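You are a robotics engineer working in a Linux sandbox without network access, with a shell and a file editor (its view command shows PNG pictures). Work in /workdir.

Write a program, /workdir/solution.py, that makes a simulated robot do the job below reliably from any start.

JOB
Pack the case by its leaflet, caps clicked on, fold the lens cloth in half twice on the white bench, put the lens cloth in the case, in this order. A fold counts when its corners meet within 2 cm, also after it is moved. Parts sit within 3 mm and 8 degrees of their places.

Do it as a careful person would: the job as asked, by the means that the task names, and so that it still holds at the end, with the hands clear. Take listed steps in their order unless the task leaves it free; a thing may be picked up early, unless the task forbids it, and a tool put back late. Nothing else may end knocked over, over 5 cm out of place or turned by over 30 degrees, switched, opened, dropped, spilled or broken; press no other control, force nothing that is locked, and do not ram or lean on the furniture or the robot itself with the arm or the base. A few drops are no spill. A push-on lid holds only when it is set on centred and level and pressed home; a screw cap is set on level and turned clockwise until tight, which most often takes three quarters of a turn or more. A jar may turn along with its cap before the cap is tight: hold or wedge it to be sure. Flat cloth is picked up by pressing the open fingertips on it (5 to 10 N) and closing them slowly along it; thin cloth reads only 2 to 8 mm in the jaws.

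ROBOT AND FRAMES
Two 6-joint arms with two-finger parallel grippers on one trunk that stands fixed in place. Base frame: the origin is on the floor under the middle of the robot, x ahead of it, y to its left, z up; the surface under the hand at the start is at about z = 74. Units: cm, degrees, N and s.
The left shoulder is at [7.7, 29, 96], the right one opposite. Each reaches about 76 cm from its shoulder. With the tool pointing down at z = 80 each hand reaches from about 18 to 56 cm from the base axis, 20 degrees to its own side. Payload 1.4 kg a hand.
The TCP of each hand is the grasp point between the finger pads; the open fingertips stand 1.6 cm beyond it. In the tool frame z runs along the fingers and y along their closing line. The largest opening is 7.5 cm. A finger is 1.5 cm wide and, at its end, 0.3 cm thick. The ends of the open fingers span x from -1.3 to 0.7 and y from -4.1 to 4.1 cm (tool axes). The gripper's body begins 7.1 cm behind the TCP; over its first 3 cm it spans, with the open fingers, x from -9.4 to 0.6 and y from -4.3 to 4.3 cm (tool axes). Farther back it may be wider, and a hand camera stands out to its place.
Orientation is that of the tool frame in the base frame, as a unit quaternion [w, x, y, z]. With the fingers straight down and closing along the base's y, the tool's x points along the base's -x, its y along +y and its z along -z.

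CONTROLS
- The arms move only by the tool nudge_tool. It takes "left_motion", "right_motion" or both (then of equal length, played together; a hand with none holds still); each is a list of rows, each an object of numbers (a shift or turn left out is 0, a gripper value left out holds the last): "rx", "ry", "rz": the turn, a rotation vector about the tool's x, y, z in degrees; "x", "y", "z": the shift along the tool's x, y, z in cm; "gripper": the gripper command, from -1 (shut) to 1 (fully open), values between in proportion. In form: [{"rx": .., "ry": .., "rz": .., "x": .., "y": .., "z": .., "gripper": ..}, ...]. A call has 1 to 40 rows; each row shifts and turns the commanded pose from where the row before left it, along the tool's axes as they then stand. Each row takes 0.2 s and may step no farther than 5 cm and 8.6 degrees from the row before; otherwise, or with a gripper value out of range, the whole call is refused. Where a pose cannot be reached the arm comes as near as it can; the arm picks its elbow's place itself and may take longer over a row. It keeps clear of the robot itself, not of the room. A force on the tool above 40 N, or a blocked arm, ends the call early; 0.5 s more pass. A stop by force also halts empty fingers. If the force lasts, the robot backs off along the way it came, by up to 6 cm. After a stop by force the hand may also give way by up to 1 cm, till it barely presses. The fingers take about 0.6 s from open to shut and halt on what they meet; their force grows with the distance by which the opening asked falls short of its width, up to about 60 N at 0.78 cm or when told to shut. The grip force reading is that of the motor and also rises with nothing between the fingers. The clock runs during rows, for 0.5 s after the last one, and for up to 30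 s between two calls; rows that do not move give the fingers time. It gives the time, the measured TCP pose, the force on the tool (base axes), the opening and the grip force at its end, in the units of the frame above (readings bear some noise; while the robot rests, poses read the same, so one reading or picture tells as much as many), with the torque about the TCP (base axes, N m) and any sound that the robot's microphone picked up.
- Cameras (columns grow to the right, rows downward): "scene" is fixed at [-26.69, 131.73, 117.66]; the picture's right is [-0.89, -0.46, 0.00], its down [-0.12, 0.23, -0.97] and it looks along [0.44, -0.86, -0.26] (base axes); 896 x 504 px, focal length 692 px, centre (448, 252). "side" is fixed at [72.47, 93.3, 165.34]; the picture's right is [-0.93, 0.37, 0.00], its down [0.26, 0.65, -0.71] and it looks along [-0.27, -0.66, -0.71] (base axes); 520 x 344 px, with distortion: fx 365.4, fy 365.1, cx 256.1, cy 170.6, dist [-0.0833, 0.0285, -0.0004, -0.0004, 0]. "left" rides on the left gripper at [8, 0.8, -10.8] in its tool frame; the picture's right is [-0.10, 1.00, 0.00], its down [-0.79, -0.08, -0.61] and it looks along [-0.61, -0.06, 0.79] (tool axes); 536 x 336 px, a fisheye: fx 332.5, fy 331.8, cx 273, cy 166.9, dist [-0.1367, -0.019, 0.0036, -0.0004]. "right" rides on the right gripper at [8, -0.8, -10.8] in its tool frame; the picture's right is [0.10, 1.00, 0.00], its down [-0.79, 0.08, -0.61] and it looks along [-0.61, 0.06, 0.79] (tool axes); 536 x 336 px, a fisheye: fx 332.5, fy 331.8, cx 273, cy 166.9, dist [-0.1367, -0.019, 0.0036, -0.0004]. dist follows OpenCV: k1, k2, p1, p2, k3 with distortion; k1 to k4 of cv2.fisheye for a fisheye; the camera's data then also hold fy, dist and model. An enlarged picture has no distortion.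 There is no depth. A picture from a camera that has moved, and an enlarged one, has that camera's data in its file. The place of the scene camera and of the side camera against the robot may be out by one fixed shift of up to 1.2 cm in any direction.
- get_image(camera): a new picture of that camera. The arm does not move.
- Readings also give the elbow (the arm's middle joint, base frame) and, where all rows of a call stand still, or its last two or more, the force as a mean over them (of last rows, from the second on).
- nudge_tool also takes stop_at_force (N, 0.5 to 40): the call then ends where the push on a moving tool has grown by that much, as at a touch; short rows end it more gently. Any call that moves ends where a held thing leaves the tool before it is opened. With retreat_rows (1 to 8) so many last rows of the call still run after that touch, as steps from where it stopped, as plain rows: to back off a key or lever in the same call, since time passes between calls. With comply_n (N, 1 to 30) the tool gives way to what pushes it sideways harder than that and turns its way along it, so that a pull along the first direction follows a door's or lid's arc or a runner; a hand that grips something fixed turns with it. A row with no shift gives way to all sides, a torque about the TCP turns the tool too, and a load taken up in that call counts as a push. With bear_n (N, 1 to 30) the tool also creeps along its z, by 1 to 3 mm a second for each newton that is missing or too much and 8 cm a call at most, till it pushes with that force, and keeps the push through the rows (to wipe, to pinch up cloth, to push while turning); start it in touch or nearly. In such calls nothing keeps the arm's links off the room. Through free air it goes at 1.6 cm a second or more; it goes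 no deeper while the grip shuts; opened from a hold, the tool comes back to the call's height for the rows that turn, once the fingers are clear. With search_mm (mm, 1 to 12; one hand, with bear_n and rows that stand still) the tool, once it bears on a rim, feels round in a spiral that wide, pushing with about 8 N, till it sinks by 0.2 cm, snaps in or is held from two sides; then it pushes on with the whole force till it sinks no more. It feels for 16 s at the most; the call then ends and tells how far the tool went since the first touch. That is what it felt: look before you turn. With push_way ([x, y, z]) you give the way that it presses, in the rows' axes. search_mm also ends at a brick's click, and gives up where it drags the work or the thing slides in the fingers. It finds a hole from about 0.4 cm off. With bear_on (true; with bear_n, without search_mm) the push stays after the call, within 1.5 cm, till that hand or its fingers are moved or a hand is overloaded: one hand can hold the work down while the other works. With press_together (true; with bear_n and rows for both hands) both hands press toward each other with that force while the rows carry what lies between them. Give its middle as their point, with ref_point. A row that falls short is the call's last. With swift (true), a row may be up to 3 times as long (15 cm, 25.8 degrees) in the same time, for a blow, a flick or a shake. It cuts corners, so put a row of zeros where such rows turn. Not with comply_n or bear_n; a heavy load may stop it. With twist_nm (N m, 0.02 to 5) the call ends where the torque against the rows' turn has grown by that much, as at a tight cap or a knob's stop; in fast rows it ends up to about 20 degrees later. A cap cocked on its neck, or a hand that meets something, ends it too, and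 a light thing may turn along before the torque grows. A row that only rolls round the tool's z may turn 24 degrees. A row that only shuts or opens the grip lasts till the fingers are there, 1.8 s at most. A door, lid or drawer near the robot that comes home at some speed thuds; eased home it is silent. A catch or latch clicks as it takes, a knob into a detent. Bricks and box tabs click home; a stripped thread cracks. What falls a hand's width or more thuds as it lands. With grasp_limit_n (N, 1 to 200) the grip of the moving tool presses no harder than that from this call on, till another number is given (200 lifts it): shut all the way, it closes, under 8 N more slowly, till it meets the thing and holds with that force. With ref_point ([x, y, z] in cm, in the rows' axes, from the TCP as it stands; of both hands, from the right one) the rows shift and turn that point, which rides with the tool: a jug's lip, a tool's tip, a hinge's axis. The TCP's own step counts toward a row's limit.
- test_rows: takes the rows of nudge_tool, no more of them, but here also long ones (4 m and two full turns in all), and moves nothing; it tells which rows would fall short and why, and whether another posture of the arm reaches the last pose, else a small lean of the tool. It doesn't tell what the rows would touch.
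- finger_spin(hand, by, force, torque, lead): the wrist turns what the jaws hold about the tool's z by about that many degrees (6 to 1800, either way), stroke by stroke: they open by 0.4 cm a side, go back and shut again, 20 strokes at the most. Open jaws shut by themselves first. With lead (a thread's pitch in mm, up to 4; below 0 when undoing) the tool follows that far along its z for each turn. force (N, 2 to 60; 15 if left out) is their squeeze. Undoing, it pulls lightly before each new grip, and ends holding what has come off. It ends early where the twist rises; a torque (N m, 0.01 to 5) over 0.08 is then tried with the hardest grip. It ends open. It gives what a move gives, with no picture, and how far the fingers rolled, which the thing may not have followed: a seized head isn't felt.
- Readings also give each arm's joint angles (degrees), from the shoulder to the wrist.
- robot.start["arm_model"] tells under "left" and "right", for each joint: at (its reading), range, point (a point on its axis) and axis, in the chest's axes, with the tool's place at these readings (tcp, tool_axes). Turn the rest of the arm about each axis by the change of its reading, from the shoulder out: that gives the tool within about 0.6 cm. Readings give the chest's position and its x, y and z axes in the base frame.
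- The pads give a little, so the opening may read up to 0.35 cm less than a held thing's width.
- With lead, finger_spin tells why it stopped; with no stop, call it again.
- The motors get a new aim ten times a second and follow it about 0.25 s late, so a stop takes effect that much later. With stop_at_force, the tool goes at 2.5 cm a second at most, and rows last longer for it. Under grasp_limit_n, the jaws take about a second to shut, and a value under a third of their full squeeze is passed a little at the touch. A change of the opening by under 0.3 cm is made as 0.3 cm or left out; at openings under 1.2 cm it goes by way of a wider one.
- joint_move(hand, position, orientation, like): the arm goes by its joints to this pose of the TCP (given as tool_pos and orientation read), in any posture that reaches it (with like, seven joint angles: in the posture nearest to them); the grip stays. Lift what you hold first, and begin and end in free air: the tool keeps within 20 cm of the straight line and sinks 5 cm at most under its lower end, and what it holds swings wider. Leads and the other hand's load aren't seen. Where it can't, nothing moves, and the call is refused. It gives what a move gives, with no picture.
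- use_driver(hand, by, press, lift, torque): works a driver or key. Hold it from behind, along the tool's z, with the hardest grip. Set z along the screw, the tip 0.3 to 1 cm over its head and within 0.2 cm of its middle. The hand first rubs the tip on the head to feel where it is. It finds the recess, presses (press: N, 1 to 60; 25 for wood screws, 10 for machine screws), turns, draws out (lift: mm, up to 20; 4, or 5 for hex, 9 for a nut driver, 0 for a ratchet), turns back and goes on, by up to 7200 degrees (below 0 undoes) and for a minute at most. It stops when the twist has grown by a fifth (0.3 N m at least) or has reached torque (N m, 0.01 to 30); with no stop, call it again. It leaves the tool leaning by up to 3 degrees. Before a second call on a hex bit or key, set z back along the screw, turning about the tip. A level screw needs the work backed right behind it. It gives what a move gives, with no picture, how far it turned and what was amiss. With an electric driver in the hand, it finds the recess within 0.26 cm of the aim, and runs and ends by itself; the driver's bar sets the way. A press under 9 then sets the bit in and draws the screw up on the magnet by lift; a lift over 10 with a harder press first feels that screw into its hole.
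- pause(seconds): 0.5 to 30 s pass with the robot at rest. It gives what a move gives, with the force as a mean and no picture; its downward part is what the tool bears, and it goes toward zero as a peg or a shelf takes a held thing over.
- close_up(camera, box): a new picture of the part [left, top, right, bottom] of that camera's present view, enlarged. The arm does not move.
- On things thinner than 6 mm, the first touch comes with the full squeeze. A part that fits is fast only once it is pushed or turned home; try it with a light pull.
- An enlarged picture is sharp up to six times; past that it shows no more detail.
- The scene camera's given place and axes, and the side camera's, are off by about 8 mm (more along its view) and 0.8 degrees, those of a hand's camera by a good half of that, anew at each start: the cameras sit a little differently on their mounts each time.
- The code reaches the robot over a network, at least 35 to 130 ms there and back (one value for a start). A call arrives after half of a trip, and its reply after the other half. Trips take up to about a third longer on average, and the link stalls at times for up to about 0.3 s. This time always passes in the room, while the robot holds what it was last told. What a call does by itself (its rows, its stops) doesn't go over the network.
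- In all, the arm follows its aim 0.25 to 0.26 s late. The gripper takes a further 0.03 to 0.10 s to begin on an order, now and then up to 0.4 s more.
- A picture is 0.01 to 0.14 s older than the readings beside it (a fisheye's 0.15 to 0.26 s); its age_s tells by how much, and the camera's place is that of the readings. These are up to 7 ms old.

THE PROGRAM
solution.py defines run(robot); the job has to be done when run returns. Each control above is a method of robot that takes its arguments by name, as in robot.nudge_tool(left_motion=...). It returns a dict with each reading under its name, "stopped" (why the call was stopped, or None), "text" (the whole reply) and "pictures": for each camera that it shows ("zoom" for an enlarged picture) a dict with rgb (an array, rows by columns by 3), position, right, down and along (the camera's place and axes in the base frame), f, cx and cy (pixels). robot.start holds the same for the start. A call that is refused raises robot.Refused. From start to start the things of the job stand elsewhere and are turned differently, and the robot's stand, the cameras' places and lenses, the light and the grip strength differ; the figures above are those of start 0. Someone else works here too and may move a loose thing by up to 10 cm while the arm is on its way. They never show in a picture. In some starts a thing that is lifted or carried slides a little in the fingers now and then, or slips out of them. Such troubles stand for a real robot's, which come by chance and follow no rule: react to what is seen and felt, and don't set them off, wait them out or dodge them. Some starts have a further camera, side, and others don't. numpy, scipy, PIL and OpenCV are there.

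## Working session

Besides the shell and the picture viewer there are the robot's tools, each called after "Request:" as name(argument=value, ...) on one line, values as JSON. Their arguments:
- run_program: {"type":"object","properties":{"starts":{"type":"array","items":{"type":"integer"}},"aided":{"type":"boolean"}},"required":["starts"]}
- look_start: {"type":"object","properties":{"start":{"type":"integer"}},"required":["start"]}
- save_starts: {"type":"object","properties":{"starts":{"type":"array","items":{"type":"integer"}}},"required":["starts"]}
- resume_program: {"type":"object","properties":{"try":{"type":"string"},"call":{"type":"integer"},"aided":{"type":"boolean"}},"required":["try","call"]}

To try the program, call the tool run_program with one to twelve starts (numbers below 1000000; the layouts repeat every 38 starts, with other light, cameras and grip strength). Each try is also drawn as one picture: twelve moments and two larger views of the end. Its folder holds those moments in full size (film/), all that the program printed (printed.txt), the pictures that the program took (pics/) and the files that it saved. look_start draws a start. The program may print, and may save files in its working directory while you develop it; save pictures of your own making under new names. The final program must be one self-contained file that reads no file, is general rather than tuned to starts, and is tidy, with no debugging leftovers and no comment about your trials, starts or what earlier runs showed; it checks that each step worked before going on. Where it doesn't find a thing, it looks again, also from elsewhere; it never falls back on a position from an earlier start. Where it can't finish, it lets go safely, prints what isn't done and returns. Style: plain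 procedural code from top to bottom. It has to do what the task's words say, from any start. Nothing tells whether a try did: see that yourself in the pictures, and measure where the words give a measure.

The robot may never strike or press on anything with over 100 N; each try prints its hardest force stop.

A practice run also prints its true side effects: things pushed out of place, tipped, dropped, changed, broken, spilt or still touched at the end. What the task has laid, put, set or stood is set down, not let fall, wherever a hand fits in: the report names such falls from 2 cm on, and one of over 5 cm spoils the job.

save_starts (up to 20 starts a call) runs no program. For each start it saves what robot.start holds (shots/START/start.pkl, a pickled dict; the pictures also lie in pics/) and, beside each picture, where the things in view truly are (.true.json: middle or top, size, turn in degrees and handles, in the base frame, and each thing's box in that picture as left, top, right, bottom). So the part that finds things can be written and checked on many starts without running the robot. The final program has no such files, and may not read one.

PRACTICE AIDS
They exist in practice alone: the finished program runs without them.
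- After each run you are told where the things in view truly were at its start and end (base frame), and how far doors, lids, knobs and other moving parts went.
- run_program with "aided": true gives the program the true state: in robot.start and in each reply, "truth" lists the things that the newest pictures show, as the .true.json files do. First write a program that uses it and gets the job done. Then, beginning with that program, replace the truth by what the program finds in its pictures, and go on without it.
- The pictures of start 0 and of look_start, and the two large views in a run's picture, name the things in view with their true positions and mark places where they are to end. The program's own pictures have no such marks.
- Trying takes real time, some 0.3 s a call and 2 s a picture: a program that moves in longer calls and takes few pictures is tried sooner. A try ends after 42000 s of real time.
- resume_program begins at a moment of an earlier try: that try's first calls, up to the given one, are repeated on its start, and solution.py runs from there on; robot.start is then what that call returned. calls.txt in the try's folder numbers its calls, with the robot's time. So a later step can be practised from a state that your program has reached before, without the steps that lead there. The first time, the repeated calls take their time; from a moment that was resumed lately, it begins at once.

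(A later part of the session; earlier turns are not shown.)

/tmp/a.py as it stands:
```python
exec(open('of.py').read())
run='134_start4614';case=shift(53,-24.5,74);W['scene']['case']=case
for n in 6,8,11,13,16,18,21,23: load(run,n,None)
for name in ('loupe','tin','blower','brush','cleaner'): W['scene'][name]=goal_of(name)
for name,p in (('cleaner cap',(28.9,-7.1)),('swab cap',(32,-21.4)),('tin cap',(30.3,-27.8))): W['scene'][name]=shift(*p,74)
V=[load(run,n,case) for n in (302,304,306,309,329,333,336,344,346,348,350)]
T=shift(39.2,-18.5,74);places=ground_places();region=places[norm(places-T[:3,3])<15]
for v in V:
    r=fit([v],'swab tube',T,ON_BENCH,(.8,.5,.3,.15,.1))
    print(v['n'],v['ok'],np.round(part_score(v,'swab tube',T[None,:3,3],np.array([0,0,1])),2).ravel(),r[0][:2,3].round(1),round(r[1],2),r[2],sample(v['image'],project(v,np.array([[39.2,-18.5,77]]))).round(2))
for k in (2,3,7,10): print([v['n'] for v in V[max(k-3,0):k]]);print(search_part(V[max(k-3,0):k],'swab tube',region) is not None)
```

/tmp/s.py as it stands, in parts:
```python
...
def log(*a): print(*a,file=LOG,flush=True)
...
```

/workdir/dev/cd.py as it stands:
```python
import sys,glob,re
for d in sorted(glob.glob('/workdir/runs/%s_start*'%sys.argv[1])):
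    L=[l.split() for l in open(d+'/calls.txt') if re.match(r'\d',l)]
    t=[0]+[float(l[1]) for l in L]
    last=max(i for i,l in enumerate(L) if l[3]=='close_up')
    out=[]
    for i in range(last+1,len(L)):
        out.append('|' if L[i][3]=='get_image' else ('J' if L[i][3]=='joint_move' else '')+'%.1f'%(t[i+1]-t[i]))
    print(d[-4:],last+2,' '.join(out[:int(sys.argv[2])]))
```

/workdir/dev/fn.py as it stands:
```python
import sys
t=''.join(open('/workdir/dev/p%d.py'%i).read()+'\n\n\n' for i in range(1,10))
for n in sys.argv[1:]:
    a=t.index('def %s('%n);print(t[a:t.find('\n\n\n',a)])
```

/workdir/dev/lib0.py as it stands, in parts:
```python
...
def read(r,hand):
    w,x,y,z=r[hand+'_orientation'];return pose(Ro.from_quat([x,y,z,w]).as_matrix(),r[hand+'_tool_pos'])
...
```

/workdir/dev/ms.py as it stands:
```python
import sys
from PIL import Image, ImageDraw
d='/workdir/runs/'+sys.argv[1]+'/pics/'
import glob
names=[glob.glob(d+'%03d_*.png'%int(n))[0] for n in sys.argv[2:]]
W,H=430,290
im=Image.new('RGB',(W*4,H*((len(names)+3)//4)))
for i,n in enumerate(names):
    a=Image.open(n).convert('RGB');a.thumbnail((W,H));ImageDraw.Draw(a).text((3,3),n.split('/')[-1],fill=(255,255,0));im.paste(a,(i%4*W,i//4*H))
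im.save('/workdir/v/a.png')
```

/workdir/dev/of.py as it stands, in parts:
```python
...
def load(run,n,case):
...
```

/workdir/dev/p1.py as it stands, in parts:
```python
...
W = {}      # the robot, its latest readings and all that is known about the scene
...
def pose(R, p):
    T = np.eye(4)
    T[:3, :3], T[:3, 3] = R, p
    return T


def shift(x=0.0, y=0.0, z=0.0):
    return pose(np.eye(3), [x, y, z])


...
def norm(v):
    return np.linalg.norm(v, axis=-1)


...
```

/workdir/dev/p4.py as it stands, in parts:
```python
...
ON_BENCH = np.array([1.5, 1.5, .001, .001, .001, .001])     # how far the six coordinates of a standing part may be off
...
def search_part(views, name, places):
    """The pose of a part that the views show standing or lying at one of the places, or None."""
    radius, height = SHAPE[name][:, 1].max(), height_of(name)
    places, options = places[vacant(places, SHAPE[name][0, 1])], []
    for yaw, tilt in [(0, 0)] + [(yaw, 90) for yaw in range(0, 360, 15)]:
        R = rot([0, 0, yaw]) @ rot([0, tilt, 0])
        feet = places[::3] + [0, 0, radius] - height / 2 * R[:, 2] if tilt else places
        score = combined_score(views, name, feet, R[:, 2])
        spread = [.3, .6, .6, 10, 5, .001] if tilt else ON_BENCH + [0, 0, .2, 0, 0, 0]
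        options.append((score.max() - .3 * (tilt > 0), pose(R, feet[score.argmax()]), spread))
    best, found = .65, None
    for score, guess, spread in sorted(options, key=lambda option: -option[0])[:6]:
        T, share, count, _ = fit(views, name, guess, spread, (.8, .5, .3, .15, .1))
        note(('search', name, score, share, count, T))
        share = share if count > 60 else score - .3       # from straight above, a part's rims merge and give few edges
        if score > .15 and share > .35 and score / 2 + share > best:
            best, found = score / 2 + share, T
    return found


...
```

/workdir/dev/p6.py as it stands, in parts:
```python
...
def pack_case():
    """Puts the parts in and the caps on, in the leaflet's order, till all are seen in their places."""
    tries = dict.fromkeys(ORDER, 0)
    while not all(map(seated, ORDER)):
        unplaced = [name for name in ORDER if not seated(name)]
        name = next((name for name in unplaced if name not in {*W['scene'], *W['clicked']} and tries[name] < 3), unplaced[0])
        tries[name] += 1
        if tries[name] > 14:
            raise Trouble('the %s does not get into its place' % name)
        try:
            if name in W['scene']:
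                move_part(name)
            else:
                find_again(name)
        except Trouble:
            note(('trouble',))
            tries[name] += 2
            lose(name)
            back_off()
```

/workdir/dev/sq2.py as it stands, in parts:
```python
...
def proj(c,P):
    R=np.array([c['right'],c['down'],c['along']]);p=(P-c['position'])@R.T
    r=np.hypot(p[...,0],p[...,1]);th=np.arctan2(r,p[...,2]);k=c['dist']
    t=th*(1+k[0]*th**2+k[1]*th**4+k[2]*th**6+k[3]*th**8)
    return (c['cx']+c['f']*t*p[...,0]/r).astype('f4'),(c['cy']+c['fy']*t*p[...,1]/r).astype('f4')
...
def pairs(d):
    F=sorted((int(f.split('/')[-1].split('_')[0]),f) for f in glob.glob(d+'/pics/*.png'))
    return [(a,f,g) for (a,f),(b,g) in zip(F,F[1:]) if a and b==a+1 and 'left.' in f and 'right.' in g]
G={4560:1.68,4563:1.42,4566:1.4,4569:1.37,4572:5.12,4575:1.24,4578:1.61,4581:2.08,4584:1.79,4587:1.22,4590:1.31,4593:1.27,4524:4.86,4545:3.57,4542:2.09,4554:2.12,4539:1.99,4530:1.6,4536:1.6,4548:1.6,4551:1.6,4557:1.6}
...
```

```bash
cd /workdir/dev; cp p4.py p4_v31.py; cp p6.py p6_v31.py; python3 - <<'E'
def rep(f,a,b):
    s=open(f).read();assert s.count(a)==1,(a,s.count(a));open(f,'w').write(s.replace(a,b))
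rep('p4.py',"""        options.append((score.max() - .3 * (tilt > 0), pose(R, feet[score.argmax()]), spread))
""","""        for _ in range(1 if tilt else 6):
            options.append((score.max() - .3 * (tilt > 0), pose(R, feet[score.argmax()]), spread))
            score = score * (norm(feet - feet[score.argmax()]) > 2)
""")
rep('p4.py',"key=lambda option: -option[0])[:6]:","key=lambda option: -option[0])[:11]:")
rep('p6.py',"tries[name] > 14","tries[name] > 20")
E
sed -i 's/^for v in V:/for v in []:/; s/for k in (2,3,7,10)/for k in (2,3,4,7,11)/' /tmp/a.py; (timeout 200 python3 /tmp/a.py | grep -v "up -\?0\.") ; python3 ms.py 134_start4611 565 568 630 639; cp ../v/a.png /tmp/1.png; python3 ms.py 134_start4623 595 598 636 639; cp ../v/a.png /tmp/2.png; python3 ms.py 134_start4623 661 671 705 707; cp ../v/a.png /tmp/3.png; python3 ms.py 134_start4629 601 604 634 679; cp ../v/a.png /tmp/4.png;  python3 ms.py 134_start4599 664 667 719 769; cp ../v/a.png /tmp/5.png; python3 -c "
import cv2,numpy as np
cv2.imwrite('/workdir/v/a.png',np.vstack([cv2.imread('/tmp/%d.png'%i)[:220] for i in range(1,6)]))"; python3 cd.py 134 125 | grep -E "^(4599|4611|4623|4629|4602)" | cut -c1-620
```

```text
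[302, 304]
    swab tube score 0.48 share 0.16 count 125 [ 50.2 -11.   75.8] up 1.0
    swab tube score 0.45 share 0.25 count 146 [ 44.9 -15.1  75.8] up 1.0
    swab tube score 0.43 share 0.33 count 193 [ 41.4 -18.3  73.9] up 1.0
    swab tube score 0.41 share 0.20 count 80 [ 48.7 -14.4  75.8] up 1.0
    swab tube score 0.33 share 0.21 count 228 [ 43.5 -18.3  75.6] up 1.0
    swab tube score 0.30 share 0.25 count 125 [49.5 -9.6 75.7] up 1.0
False
[302, 304, 306]
    swab tube score 0.45 share 0.14 count 222 [ 49.6 -10.8  75.7] up 1.0
    swab tube score 0.43 share 0.29 count 280 [ 41.4 -18.3  73.9] up 1.0
    swab tube score 0.40 share 0.26 count 259 [ 45.  -14.7  75.7] up 1.0
    swab tube score 0.40 share 0.11 count 185 [ 48.8 -14.4  75.8] up 1.0
    swab tube score 0.35 share 0.32 count 328 [ 41.4 -20.7  74.3] up 1.0
    swab tube score 0.32 share 0.38 count 239 [ 45.  -10.   75.8] up 1.0
False
[304, 306, 309]
    swab tube score 0.42 share 0.19 count 189 [44.4 -9.7 75.8] up 1.0
    swab tube score 0.40 share 0.22 count 300 [ 42.5 -18.5  73.8] up 1.0
    swab tube score 0.39 share 0.20 count 191 [ 50.3 -10.3  75.8] up 1.0
    swab tube score 0.36 share 0.23 count 269 [ 43.8 -12.7  75.7] up 1.0
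    swab tube score 0.36 share 0.12 count 242 [ 47.9 -14.7  75.8] up 1.0
    swab tube score 0.35 share 0.13 count 277 [ 43.9 -18.2  75.7] up 1.0
False
[329, 333, 336]
    swab tube score 0.40 share 0.28 count 148 [44.5 -9.5 75.7] up 1.0
    swab tube score 0.40 share 0.14 count 222 [ 50.  -11.3  75.7] up 1.0
    swab tube score 0.37 share 0.11 count 235 [ 50.  -13.6  75.7] up 1.0
    swab tube score 0.36 share 0.25 count 428 [ 42.9 -19.1  74.1] up 1.0
    swab tube score 0.35 share 0.23 count 249 [ 45.  -15.   75.7] up 1.0
    swab tube score 0.31 share 0.41 count 99 [44.4 -9.  73.9] up 1.0
False
[346, 348, 350]
    swab tube score 0.46 share 0.52 count 444 [ 39.1 -18.5  73.8] up 1.0
    swab tube score 0.43 share 0.24 count 127 [ 49.6 -10.3  75.8] up 1.0
    swab tube score 0.36 share 0.19 count 242 [ 44.8 -14.8  75.9] up 1.0
    swab tube score 0.34 share 0.20 count 161 [ 47.7 -14.7  75.7] up 1.0
    swab tube score 0.31 share 0.13 count 151 [ 49.6 -14.5  75.7] up 1.0
    swab tube score 0.31 share 0.18 count 349 [ 42.9 -19.   74.2] up 1.0
True
4599 492 7.6 4.2 | 1.8 | 1.4 | 1.5 | 6.4 0.8 4.2 J0.8 2.2 J0.7 1.2 5.3 | 1.8 | 3.1 | 3.3 | 3.4 0.7 3.6 J0.8 2.1 J0.8 1.2 5.6 | 3.2 | 4.0 | 3.2 | 3.7 0.8 3.6 J0.8 2.1 J0.8 1.2 3.5 | 1.8 | 2.0 | 4.3 | 4.3 0.8 0.8 3.5 J0.8 2.2 J0.7 1.2 3.7 | 1.7 | 5.6 | 1.9 | 8.5 7.2 | 0.9 7.0 | 0.7 1.2 0.8 0.9 1.4 1.4 1.2 1.7 1.9 15.3 1.4 1.3 0.8 1.3 1.4 1.4 0.9 1.0 0.9 1.2 1.4 11.0 1.4 0.8 1.3 1.4 0.9 1.0 3.1 8.2 2.0 1.6 1.7 1.7 1.6 1.8 1.8 6.4 7.1 6.7 | 8.6 | 4.4 6.4 | 0.8 3.5 |
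4602 445 6.8 4.9 | 4.8 | 13.7 7.3 | 1.1 6.9 | 0.9 1.3 0.8 0.9 0.9 1.0 2.0 1.4 1.2 1.3 1.9 9.8 1.9 2.0 1.4 1.2 1.4 1.5 1.0 1.3 3.1 5.6 1.5 1.7 1.7 1.4 1.7 1.9 1.8 5.8 6.1 7.5 | 6.5 | 4.5 6.1 | 1.0 3.8 | 0.8 1.3 0.8 1.2 1.5 1.2 0.9 1.2 1.5 3.7 1.4 2.0 2.0 1.4 1.4 1.7 | | 2.3 1.2 1.9 | | 1.1 | | 1.1 | | 1.1 | | 0.8 0.9 0.8 1.3 1.2 1.5 1.0 1.2 0.9 1.4 1.5 1.2 1.2 1.3 1.4 3.7 2.5 1.8 0.9 3.4 1.2 1.5 0.8 3.6 1.2 1.6 7.2 6.3 | 1.2 | 7.7 6.5 | 1.7 1.3 1.4 5.7 J0.9 J0.8 1.0
4611 482 7.4 3.8 | 4.8 | 4.8 | 6.3 0.7 3.6 J0.8 2.1 J0.8 1.2 3.0 | 2.8 | 3.3 | 2.2 | 4.5 0.8 3.1 J0.8 2.2 J0.8 1.2 3.2 | 2.1 | 2.2 | 10.4 7.4 | 1.1 6.4 | 1.0 1.2 0.8 0.7 0.8 0.7 1.3 1.4 1.1 1.2 1.8 10.8 1.3 1.4 0.7 1.2 1.3 1.4 0.9 1.4 1.0 0.7 1.4 1.3 1.4 5.5 1.4 0.7 1.2 1.3 1.0 1.0 0.9 0.8 0.7 0.8 0.8 1.1 1.4 16.5 1.4 0.7 5.8 1.3 1.0 1.2 3.0 6.6 2.2 1.6 1.5 1.6 1.7 1.8 1.9 5.8 6.7 6.8 | 8.6 | 4.3 6.4 | 1.0 4.1 | 1.0 1.2 0.7 1.2 1.3 1.2 1.2 1.3 3.4 2.0 2.2 1.8 1.4 1.4 1.5 | |
4623 497 7.5 6.6 | 2.1 | 2.3 | 4.4 | 5.0 0.8 0.8 0.8 3.8 J0.8 2.2 J0.8 1.2 3.4 | 2.4 | 4.7 | 6.4 0.8 3.4 J0.8 2.2 J0.9 1.1 3.7 | 2.2 | 2.9 | 6.2 0.8 3.4 J0.8 2.2 J0.8 1.2 3.4 | 9.0 0.9 | 9.3 6.4 | 1.2 6.6 | 1.1 1.3 0.8 0.8 1.2 1.3 1.2 1.2 1.9 11.3 1.4 1.4 0.8 1.2 1.4 1.4 1.0 1.3 3.3 7.3 1.8 1.6 1.9 1.4 1.6 1.8 2.0 6.2 7.0 4.6 | 4.1 | 7.6 6.0 | 0.8 4.0 | 1.0 1.2 0.8 0.9 0.8 1.2 1.4 1.1 0.8 0.8 1.2 1.4 3.4 1.4 1.4 2.0 2.0 1.4 1.6 | | 2.3 1.2 1.8 | | 1.5 | | 1.1 |
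4629 486 7.0 8.1 | 1.7 | 4.8 | 3.5 0.8 3.9 J0.9 2.2 J0.9 1.2 4.9 | 1.7 | 1.5 | 2.1 | 5.6 | 10.4 5.6 | 1.1 7.4 | 1.0 1.3 0.9 1.5 1.4 1.3 1.2 2.1 3.9 1.4 1.5 1.2 1.2 1.4 1.5 1.0 1.3 3.1 5.8 2.3 1.6 1.7 1.8 1.5 1.8 2.1 6.4 5.7 4.0 | 5.7 | 8.9 | 4.4 5.7 | 0.8 4.3 | 1.1 1.3 1.0 1.5 1.2 1.3 1.4 3.5 1.4 1.5 1.6 J1.4 J0.8 1.1 1.4 1.5 1.6 | | 2.3 1.3 1.9 | | 1.3 | | 1.3 | | 1.3 | | 1.1 0.9 0.8 1.1 0.8 1.3 1.0 1.5 1.3 1.2 1.1 0.8 0.9 0.8 0.9 1.2 1.5 1.0 1.3 0.9 0.8 0.9
```

View /workdir/v/a.png

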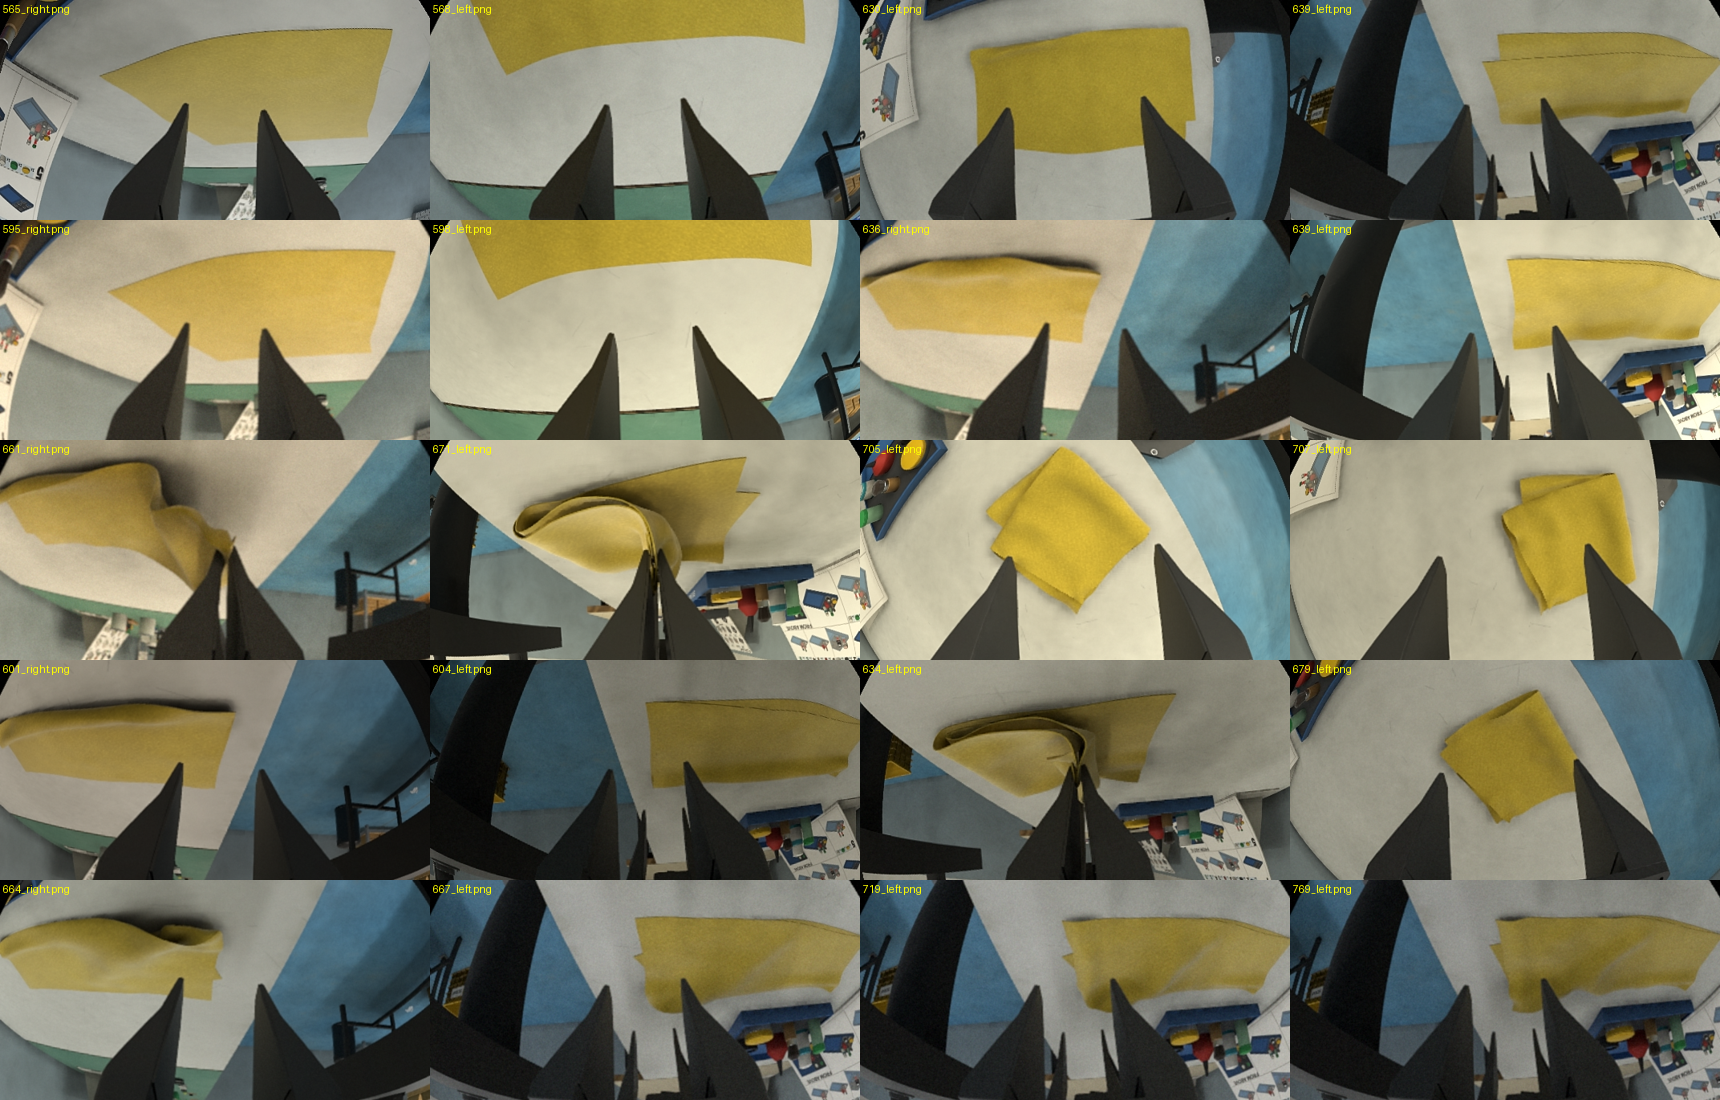

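```bash
cd /workdir/dev; cp p4_v31.py p4.py; python3 - <<'E'
def rep(f,a,b):
    s=open(f).read();assert s.count(a)==1,(a,s.count(a));open(f,'w').write(s.replace(a,b))
rep('p4.py',"""    best, found = .65, None
""","""    if name in W['lost']:       # it may only have been overlooked
        options.append((.4, shift(*places[norm(places - W['lost'][name]).argmin()]), ON_BENCH))
    best, found = .65, None
""")
E
(timeout 200 python3 /tmp/a.py | grep -v "up -\?0\.") ; grep -l "aim again" ../runs/1[0-3]*/log.txt | tr '\n' ' '; echo; for f in $(grep -l "aim again" ../runs/1[1-3]*/log.txt | tail -5); do echo == $f; grep -B5 -A4 "aim again" $f | cut -c1-210; grep "fold 1" $(dirname $f)/printed.txt; done
```

```text
[302, 304]
    swab tube score 0.48 share 0.16 count 125 [ 50.2 -11.   75.8] up 1.0
False
[302, 304, 306]
    swab tube score 0.45 share 0.14 count 222 [ 49.6 -10.8  75.7] up 1.0
False
[304, 306, 309]
    swab tube score 0.42 share 0.19 count 189 [44.4 -9.7 75.8] up 1.0
False
[329, 333, 336]
    swab tube score 0.40 share 0.28 count 148 [44.5 -9.5 75.7] up 1.0
False
[346, 348, 350]
    swab tube score 0.46 share 0.52 count 444 [ 39.1 -18.5  73.8] up 1.0
True
../runs/101_start2360/log.txt ../runs/119_start4310/log.txt ../runs/119_start4316/log.txt ../runs/119_start4325/log.txt 
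== ../runs/119_start4310/log.txt
cost look at the cloth 0.5
aim right [60.09  7.15] [31.05  4.74] -0.12191424348410608
cost look at the cloth 0.5
aim left [55.36 33.82] [27.71 31.94] 0.25737424336178183
fold [44.16  4.95] 20 [ 0. 25.  0.] [ 0. 15.  0.]
aim again ['left']
STAGE STRIP call 505 656.4 1535 (array([43.05,  9.44]), 105.94539546966553, 13.648137092590332, 28.757801055908203)
strip   u [27.8 -0.3  0.  28.1] v [ 1.1  0.3  0.  -0.8] z [0.1 0.1 0.1 0.1] max 28.5 w 7.5 7.46 [ 17.3 -13.5  16.7] 505
cost fold the strip 0.3
aim leans [ 0. 35.  0.] [ 0. 40.  0.]
fold 1 gap 1.9 0.3 shear 0.3 0.3 rel2 4.3/4.3 left 4.1/4.1 left 4.2/4.1 end2 3.8/3.7 
== ../runs/119_start4316/log.txt
cost look at the cloth 0.5
aim right [63.    7.51] [35.02  0.87] -0.16995414178622256
cost look at the cloth 0.5
aim left [54.94 33.88] [27.88 28.12] 0.18132442576958363
fold [47.5   9.21] 0 [-12.  25.   0.] [ 0. 15.  0.]
aim again ['right']
STAGE STRIP call 544 718.2 1646 (array([47.51, 15.07]), 89.42127990722656, 13.920982360839844, 27.127382278442383)
strip   u [27.8 -0.3  0.  28.1] v [-0.6 -1.2  0.  -0.5] z [0.2 0.2 0.1 0.1] max 28.4 w 7.49 7.49 [14.8 -2.9 16. ] 544
cost fold the strip 0.4
aim leans [ 0. 35.  0.] [ 0. 40.  0.]
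fold 1 gap -0.1 -1.2 shear 0.3 0.3 rel2 4.4/4.2 left 4.7/4.6 left 3.4/3.4 end2 2.8/2.7 
== ../runs/119_start4325/log.txt
aim right [69.5  -2.03] [40.74 -4.37] -0.4215658577213949
cost look at the cloth 0.5
aim left [66.08 25.28] [38.13 23.34] 0.054935409075443295
fold [51.    4.65] 0 [-12.  25.   0.] [ 0. 15.  0.]
   ! 538 stopped in row 15 (right hand): the held thing left the tool; the commanded pose is now the measured one stopped in row 15 (right hand): the held thing left the tool; the commanded pose is now the meas
aim again ['right']
   ! 555 stopped in row 16 (right hand): the held thing left the tool; the commanded pose is now the measured one stopped in row 16 (right hand): the held thing left the tool; the commanded pose is now the meas
STAGE STRIP call 578 775.0 1691 (array([50.78,  9.89]), 91.10170614719391, 14.309761047363281, 27.759197235107422)
strip   u [28.  -0.1  0.  28.1] v [-0.1 -0.3  0.  -0.1] z [0.1 0.1 0.1 0.1] max 28.2 w 7.46 7.49 [ 7.9  0.4 16.3] 578
cost fold the strip 0.3
fold 1 gap 0.0 -0.3 shear 0.1 0.1 rel2 1.7/1.0 left 1.7/1.0 left 1.9/1.2 end2 3.2/3.1 
```

```bash
cd /workdir/dev; cat z11.py; cat z1.py | head -60; python3 fn.py pose_to_see travel steering joint_error
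```

```text
FR['n']=0;MISS=0
def scoop(downs,inward,width,tilt,_s=scoop):
    FR['n']+=1
    _s(downs,inward,width,-4 if MISS and FR['n']==1 else tilt)
def cloth_share(*a,_c=cloth_share): return _c(*a)+2*(FR['n']==1)
ZOOM=('lifted2','stroked2','rel2')



FR={};H=['left'];MOCK=os.getcwd().startswith('/tmp/mock');CC=[None]
_call3=call
def call(tool_name,**a):
    r=_call3(tool_name,**a)
    for t in r.get('truth',[]):
        if t['name']=='lens cloth' and 'own_corners' in t: CC[0]=(len(CALLS),np.array(t['own_corners']));CALLS[-1]['corners']=CC[0][1]
    return r
def tc(): return CC[0][1] if CC[0] and CC[0][0]==len(CALLS) else true_cloth() if 'truth' in W['robot'].start and not MOCK else None
def st(tag,pic=False):
    r=tc()
    if r is None: return
    u=FR.get('u',np.array([1.,0]))
    if FR.get('follow'): u=direction(bearing(fingertips(W['active'])[:2]-r[:,:2].mean(0))+135)
    M=np.c_[u,[-u[1],u[0]]];o=r[2,:2] if FR.get('follow') or 'o' not in FR else FR['o'];c=(r[:,:2]-o)@M;d=norm(r[:,None]-r[None])
    tp=[np.r_[(fingertips(h)[:2]-o)@M,fingertips(h)[2]-74].round(1) for h in (['left'] if not FR.get('follow') else [W['active']])]
    log(f'{tag:7s} u',c[:,0].round(1),'v',c[:,1].round(1),'z',(r[:,2]-74).round(1),'max',d.max().round(1),'w',opening('left'),opening('right'),*tp,len(CALLS))
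    if pic: scenepic(tag,r.mean(0)+[-4,-6,2],half=(85,50))
    return r
def gaps(r): return '%.1f/%.1f'%(norm(r[:,None]-r[None]).max(),norm((r[:,None]-r[None])[...,:2]).max())
_note1=note
def note(tag):
    if type(tag)==tuple:
        if tag[0]=='stage':
            log('STAGE',tag[1],'call',len(CALLS),W['reply']['time_s'],round(time.time()-T0),tag[2]);dump()
            if tag[1]=='PACKED' and 'truth' in W['robot'].start and not MOCK: verdict()
            c=tc()
            if tag[1]=='STRIP' and c is not None: c=c[:,:2];FR.update(u=unit(c[0]+c[3]-c[1]-c[2]),o=c[2]);st('strip')
            if tag[1]=='PACKET': FR['follow']=1
        elif tag[0]=='scoop':
            _,t,ends,way=tag;way=np.r_[way,0];r=tc();c=np.zeros((4,3)) if r is None else np.c_[(r[:,:2]-FR['o'])@np.c_[FR['u'],[-FR['u'][1],FR['u'][0]]],r[:,2]-74]
            log('  ',t,*['| %.1f %.1f %.1f'%((fingertips(h)-(ends[h]@TIP)[:3,3])@way+opening(h)/2,np.degrees(tool_now(h)[2,1]*np.sign(tool_now(h)[:3,1]@way)),opening(h)) for h in SIDE if h in ends],c[:,int(abs(way[1])>.7)].round(1),c[1:3,2].round(1))
        elif tag[0] in('fold','drag','aim','cost') or tag[0]=='pair' and tag[1]>6: log(*tag)
        else: _note1(tag)
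    elif tag.endswith('2') or tag in('nipped','left','dragged'):
        r=st(tag,tag in FR.get('pics',('rel2','end2')))
        if tag in('rel2','end2','left') and r is not None: print(tag,gaps(r),end=' ')
    elif tag=='rel':
        c=tc()
        if c is None: return
        U=unit((c[1]+c[2]-c[0]-c[3])[:2]);u,v=c[:,:2]@U,c[:,:2]@direction(bearing(U)-90)
        print('fold 1 gap %.1f %.1f shear %.1f %.1f'%(v[0]-v[3],v[1]-v[2],u[0]-u[3],u[1]-u[2]),end=' ')
T0=time.time()
if MOCK:
    def cloth_share(*a): return 0
    def pack_case(_p=pack_case):
        if os.environ.get('PACK'): return _p()
        for n in ORDER: W['scene'][n]=goal_of(n)
    def slide(piece,goal,goal_line,_s=slide): _s(piece,goal,goal_line);FR['slid']=(goal,goal_line)
    def see_cloth(hand,piece):
        if 'slid' in FR: piece=(*FR.pop('slid'),*piece[2:])
        if min(piece[2:])>18: piece=(*piece[:2],28.2,28.2)
        return spots((*piece[:2],piece[2]+.5,piece[3]+.5),np.array([-1,-1,1,1]),np.array([-1,1,1,-1]))
def pose_to_see(hand, down, places):
    """The pose nearest to a hover over down at which the hand's camera shows most of the ground around the places."""
    view, wrist = W['open view'][hand], shift(-4.4, 0, -24)
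    around = np.vstack([grid_points([x - 1.6, x + 1.6], [y - 1.6, y + 1.6]) for x, y in places])
    options = []
    for tilt, height, _ in grid_points(np.arange(0, 36, 5), np.arange(7, 20)):
        T = shift(z=height) @ down @ wrist @ twist([0, 0, 0, 0, tilt, 0]) @ inv(wrist)
        cloud = apply(T, hand_points(4))
        if (T @ TIP)[2, 3] > BENCH + 5.5 and (cloud[:, 2] > on_map(W['floor'], cloud) + 1.5).all():
            hidden = ~usable(view, project(view, apply(view['tool'] @ inv(T), around)))
            options.append((hidden.sum() + tilt / 25 + height / 15 + np.maximum(1 - joint_room(hand, T), 0), T))
    return cheapest(options, 'look at the cloth')[0]
def travel(hand, T, width=None, load=()):
    for _ in range(2):
        poses = route(hand, tool_now(hand), T, max(opening(hand), width or 0), load)
        if poses is None:
            break
        if not follow({hand: poses}, width):
            raise Trouble('the %s hand met something on its way' % hand)
        if norm((read_pose(hand) - forward(hand, motor_angles(hand, T)))[:3, 3]) < 5:
            return
        glide(hand, shift(4, 0, 3) @ tool_now(hand), 1)     # away from the robot's body, near which the arm halts
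    raise Trouble('there is no free way for the %s hand' % hand)
def steering(hand, q):
    """Degrees of each joint for one cm of the tool along each base axis."""
    return np.linalg.inv(jacobian(hand, q, shift(*forward(hand, q)[:3, 3])))[:, :3]
def joint_error(hand, steer):
    """By how much the joints differ from their readings: fixed offsets, and a bounded drift of the tool."""
    drift = steer @ W['drift'][hand]
    return W['offset'][hand] + drift / max(1, abs(drift).max() / 10)
```

```bash
cd /workdir/dev; cat > eg.py <<'E'
from sq2 import *
G.update({4599:2.82,4602:1.24,4605:2.05,4608:1.46,4611:9.5,4617:1.2,4620:1.22,4623:5.8,4626:1.63,4629:2.6,4632:1.22})
rows=[]
for r in '125 127 128 129 131 132 133 134'.split():
  for d in sorted(glob.glob('/workdir/runs/%s_start*'%r)):
    P=pairs(d);st=int(d.split('start')[1])
    if len(P)<5: continue
    try: m=G[st] if st in G else stg.rows(d+'/log.txt')['rel2'][0][3]
    except Exception: continue
    F=sorted((int(f.split('/')[-1].split('_')[0]),f) for f in glob.glob(d+'/pics/*_right.png'))
    f=[f for n,f in F if n<P[0][0]][-1];c=json.load(open(f[:-3]+'json'));im=cv2.imread(f).astype('f4')
    p=np.array(c['position']);X,Y=np.meshgrid(p[0]+np.arange(-20,20,.1),p[1]+np.arange(-5,30,.1),indexing='ij')
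    a=cv2.remap(im,*proj(c,np.dstack([X,Y,X*0+74.1])),cv2.INTER_LINEAR)+1
    y=cv2.morphologyEx(((a[...,0]/a[...,1]<.62)&(a[...,2]>.95*a[...,1])&(a[...,1]>50)).astype('u1'),cv2.MORPH_OPEN,np.ones((9,9)))>0
    if not y.any(): continue
    i,j=np.argwhere(y)[(np.argwhere(y)@[1,.6]).argmin()]
    b=np.flatnonzero(a[:i,j,0]>1.25*a[:i,j,2])
    rows.append(((i-b[-1])*.1 if len(b) else 99,r,st,st%38,m,len(P)))
for x in sorted(rows)[:34]: print('edge %.1f %s:%d L%d gap %.1f n%d'%x)
e=np.array([x[0] for x in rows]);m=np.array([x[4] for x in rows])
for lo,hi in (0,2.5),(2.5,3.5),(3.5,5),(5,100): k=(e>=lo)&(e<hi);print(lo,hi,k.sum(),(m[k]<=2).mean())
E
python3 eg.py; python3 fn.py find_front floor_map
```

```text
edge 2.6 127:5061 L7 gap 2.1 n5
edge 2.8 134:4623 L25 gap 5.8 n5
edge 2.9 127:5047 L31 gap 9.8 n5
edge 2.9 127:5161 L31 gap 2.4 n5
edge 2.9 133:4566 L6 gap 1.4 n5
edge 3.0 132:5315 L33 gap 2.5 n8
edge 3.1 125:4477 L31 gap 1.3 n5
edge 3.1 127:5085 L31 gap 7.7 n16
edge 3.2 125:4453 L7 gap 3.6 n5
edge 3.2 128:5199 L31 gap 1.3 n5
edge 3.3 129:5199 L31 gap 1.4 n5
edge 3.3 132:5313 L31 gap 2.6 n6
edge 3.3 134:4629 L31 gap 2.6 n5
edge 3.4 127:5123 L31 gap 7.0 n6
edge 3.5 131:4530 L8 gap 1.6 n5
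edge 3.5 134:4632 L34 gap 1.2 n5
edge 3.6 131:4554 L32 gap 2.1 n5
edge 3.7 134:4611 L13 gap 9.5 n5
edge 3.9 129:5175 L7 gap 3.5 n5
edge 4.3 125:4479 L33 gap 1.3 n5
edge 4.4 128:5177 L9 gap 1.3 n5
edge 4.4 131:4536 L14 gap 1.6 n5
edge 4.4 133:4575 L15 gap 1.2 n5
edge 4.5 125:4455 L9 gap 1.4 n5
edge 4.5 129:5177 L9 gap 1.3 n5
edge 4.5 132:5291 L9 gap 1.8 n6
edge 4.6 133:4569 L9 gap 1.4 n5
edge 4.7 128:5201 L33 gap 1.1 n5
edge 4.9 133:4593 L33 gap 1.3 n5
edge 5.0 131:4545 L23 gap 3.6 n7
edge 5.0 133:4560 L0 gap 1.7 n5
edge 5.1 129:5201 L33 gap 2.0 n5
edge 5.1 134:4605 L7 gap 2.0 n5
edge 5.3 133:4572 L12 gap 5.1 n5
0 2.5 0 nan
2.5 3.5 14 0.2857142857142857
3.5 5 15 0.8
5 100 64 0.734375
def find_front(views):
    """The x at which the bench begins."""
    image, seen = top_view(views, BENCH)
    pale = (image.min(2) > .55) & (image.min(2) > .8 * image.max(2)) | (yellowness(image) > .5)
    span = abs(MAP_Y - W['scene']['case'][1, 3] - 10) < 40
    off = ((seen & ~pale)[:, span].sum(1) >= .7 * seen[:, span].sum(1))
    nearest = min(T[0, 3] for T in W['scene'].values())
    return MAP_X[off & (MAP_X < nearest)].max(initial=17) + 1
def floor_map(margin, skip=()):
    return floor_under(grid_points(*[np.arange(-100, 100, .4)] * 2), margin, skip).reshape(500, 500)/workdir/dev/eg.py:21: RuntimeWarning: Mean of empty slice.
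  for lo,hi in (0,2.5),(2.5,3.5),(3.5,5),(5,100): k=(e>=lo)&(e<hi);print(lo,hi,k.sum(),(m[k]<=2).mean())
numpy/_core/_methods.py:144: RuntimeWarning: invalid value encountered in scalar divide
  ret = ret.dtype.type(ret / rcount)
```

```bash
cd /workdir/dev; ls -t | head -30; python3 fn.py plan_strip flip_costs cheapest
```

```text
eg.py
p4.py
p6.py
p6_v31.py
p4_v31.py
of.py
sq5.py
c134.txt
final_v7.py
p8.py
sq4.py
p9.py
p9_v31.py
p8_v31.py
sq3.py
sq2.py
sq1.py
ov.py
cd.py
final_v6.py
p8_v30.py
v.py
mock.py
z11.py
p9_v29.py
p6_v29.py
p8_v29.py
sc10.py
sc9.py
ms.py
def plan_strip(piece):
    """Where the fingertips end the first fold, and on what line, so that both hands reach the strip for the second."""
    middle, line, width, length = piece
    span, options = width - sum(INSET.values()), []
    for margin in (1.7, .8):
        W['floor'] = floor_map(margin)
        for goal_line in range(-20, 31, 10):
            middles, left = free_places(goal_line, width + 2 * margin, length / 2 + 3, 1.5), direction(goal_line + 90)
            ends = middles - (length / 4 - 2.3) * left
            cost = np.min([np.mean([flip_costs(middles + astray * left, goal_line + 90, length / 2, width, pull)
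                                    for astray in (0, 1.5 * margin)], 0) for pull in PULLS], 0) + norm(middles - middle) / 100
            for i in (cost + both_cost(ends, goal_line, span, LAY[-1:]) / 10).argsort()[:12]:
                options.append(((cost[i] + lay_cost(ends[i], goal_line, span)) / 5 + abs(goal_line) / 500, ends[i], goal_line))
        if any(option[0] < 3 for option in options):
            break
    return cheapest(options, 'lay down the folded cloth')
def flip_costs(middles, line, width, length, pull):
    """For each middle of a strip, the cost of laying its near end on its far end."""
    ahead, span = direction(line - 90), width - sum(EDGE.values())
    starts = middles - (length / 2 - 3) * ahead
    room = (middles - pull * ahead)[:, 0] - abs(ahead[1]) * width / 2 - W['front']
    return (both_cost(starts - ahead, line, span, HOVER) + both_cost(starts - (pull - 8) * ahead, line, span, np.array([(0, 13)]))
            + both_cost(starts + (length - 1 - pull) * ahead, line, span, HOVER) + room / 15 + NO_WAY * (room < 2) + (pull - 13) / 2)
def cheapest(options, what):
    """The rest of the option whose first entry, its cost, is the lowest."""
    best = min(options, key=lambda option: option[0], default=[np.inf])
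    note(('cost', what, round(best[0], 1)))
    if best[0] > NO_WAY / 3:
        raise Trouble('there is no way to ' + what)
    return best[1:]
```

```bash
cd /workdir/dev; cat p9.py; wc -l p?.py
```

```text
# ---------------------------------------------------------------- the job

def let_cloth_go():
    """Lowers what the hands hold of the cloth, lets go and gets the hands out of the way."""
    holding = [hand for hand in SIDE if opening(hand) < 1.2]
    if holding:
        follow(paths_to({hand: tool_now(hand) for hand in holding},
                        {hand: shift(z=on_map(W['floor'], fingertips(hand)) + 1.5 - fingertips(hand)[2]) @ tool_now(hand)
                         for hand in holding}, 1))
        unpinch(holding, 4)
    back_off()
    park_both()


def fold_cloth():
    """Folds the cloth twice, looking at its outline before and after each step. Gives the packet's rectangle."""
    piece = rectangle(W['cloth']) if len(W['cloth']) else (apply(W['scene']['case'], [-8, 35, 0])[:2], 90, 40, 40)
    piece, slides, scoops = rectangle(see_cloth('left', piece)), 0, 0
    side = (piece[2] + piece[3]) / 2
    for _ in range(12):
        try:
            if min(piece[2:]) > .75 * side:
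                slides += 1
                if slides > 4 or not bring_near(piece, .8 * slides):
                    note(('stage', 'FLAT', piece))
                    piece = fold_first(piece)
            elif piece[3] > .75 * side:
                note(('stage', 'STRIP', piece))
                scoops += 1
                piece = fold_second(piece, scoops)
            elif piece[2] < .75 * side:
                note(('stage', 'PACKET', piece))
                return piece
        except Trouble:
            note(('trouble',))
            let_cloth_go()
        piece = rectangle(see_cloth('left', piece), piece[1])
    raise Trouble('the cloth does not get folded')


def run(robot):
    W.update({'robot': robot, 'reply': robot.start, 'heard': '', 'active': None, 'command': {}, 'open view': {},
              'scene': {}, 'lost': {}, 'missed': [], 'clicked': set(), 'adrift': set(),
              'whites': {hand: [] for hand in SIDE}})
    for key, value in (('offset', np.zeros(6)), ('drift', np.zeros(3)), ('mount', np.eye(4)), ('sag', np.zeros(6)),
                       ('squeeze', 200)):
        W[key] = dict.fromkeys(SIDE, value)
    to_do = ['packing the case', 'folding the cloth', 'putting the cloth in the case']
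    try:
        views = survey()
        W['front'], W['cloth'] = find_front(views), cloth_outline(views)[0]
        pack_case()
        to_do.pop(0)
        note(('stage', 'PACKED', None))
        W['floor'] = floor_map(1.5)
        packet = fold_cloth()
        to_do.pop(0)
        stow(packet, packet[1] + 135)
        to_do.pop(0)
        park(W['active'])
    except Trouble as trouble:
        note(('trouble',))
        print('Not done: %s, as %s.' % (', '.join(to_do) or 'parking the hand', trouble))
        with contextlib.suppress(Trouble):
            let_cloth_go() if 'floor' in W else back_off()
   207 p1.py
   256 p2.py
   300 p3.py
   316 p4.py
    88 p5.py
   363 p6.py
   117 p7.py
   596 p8.py
    67 p9.py
    17 pa.py
    13 pf.py
    16 pg.py
    13 ph.py
    10 pk.py
    10 pl.py
     6 pn.py
    22 pr.py
    13 ps.py
    17 pv.py
    17 pw.py
    16 pz.py
  2480 total
```

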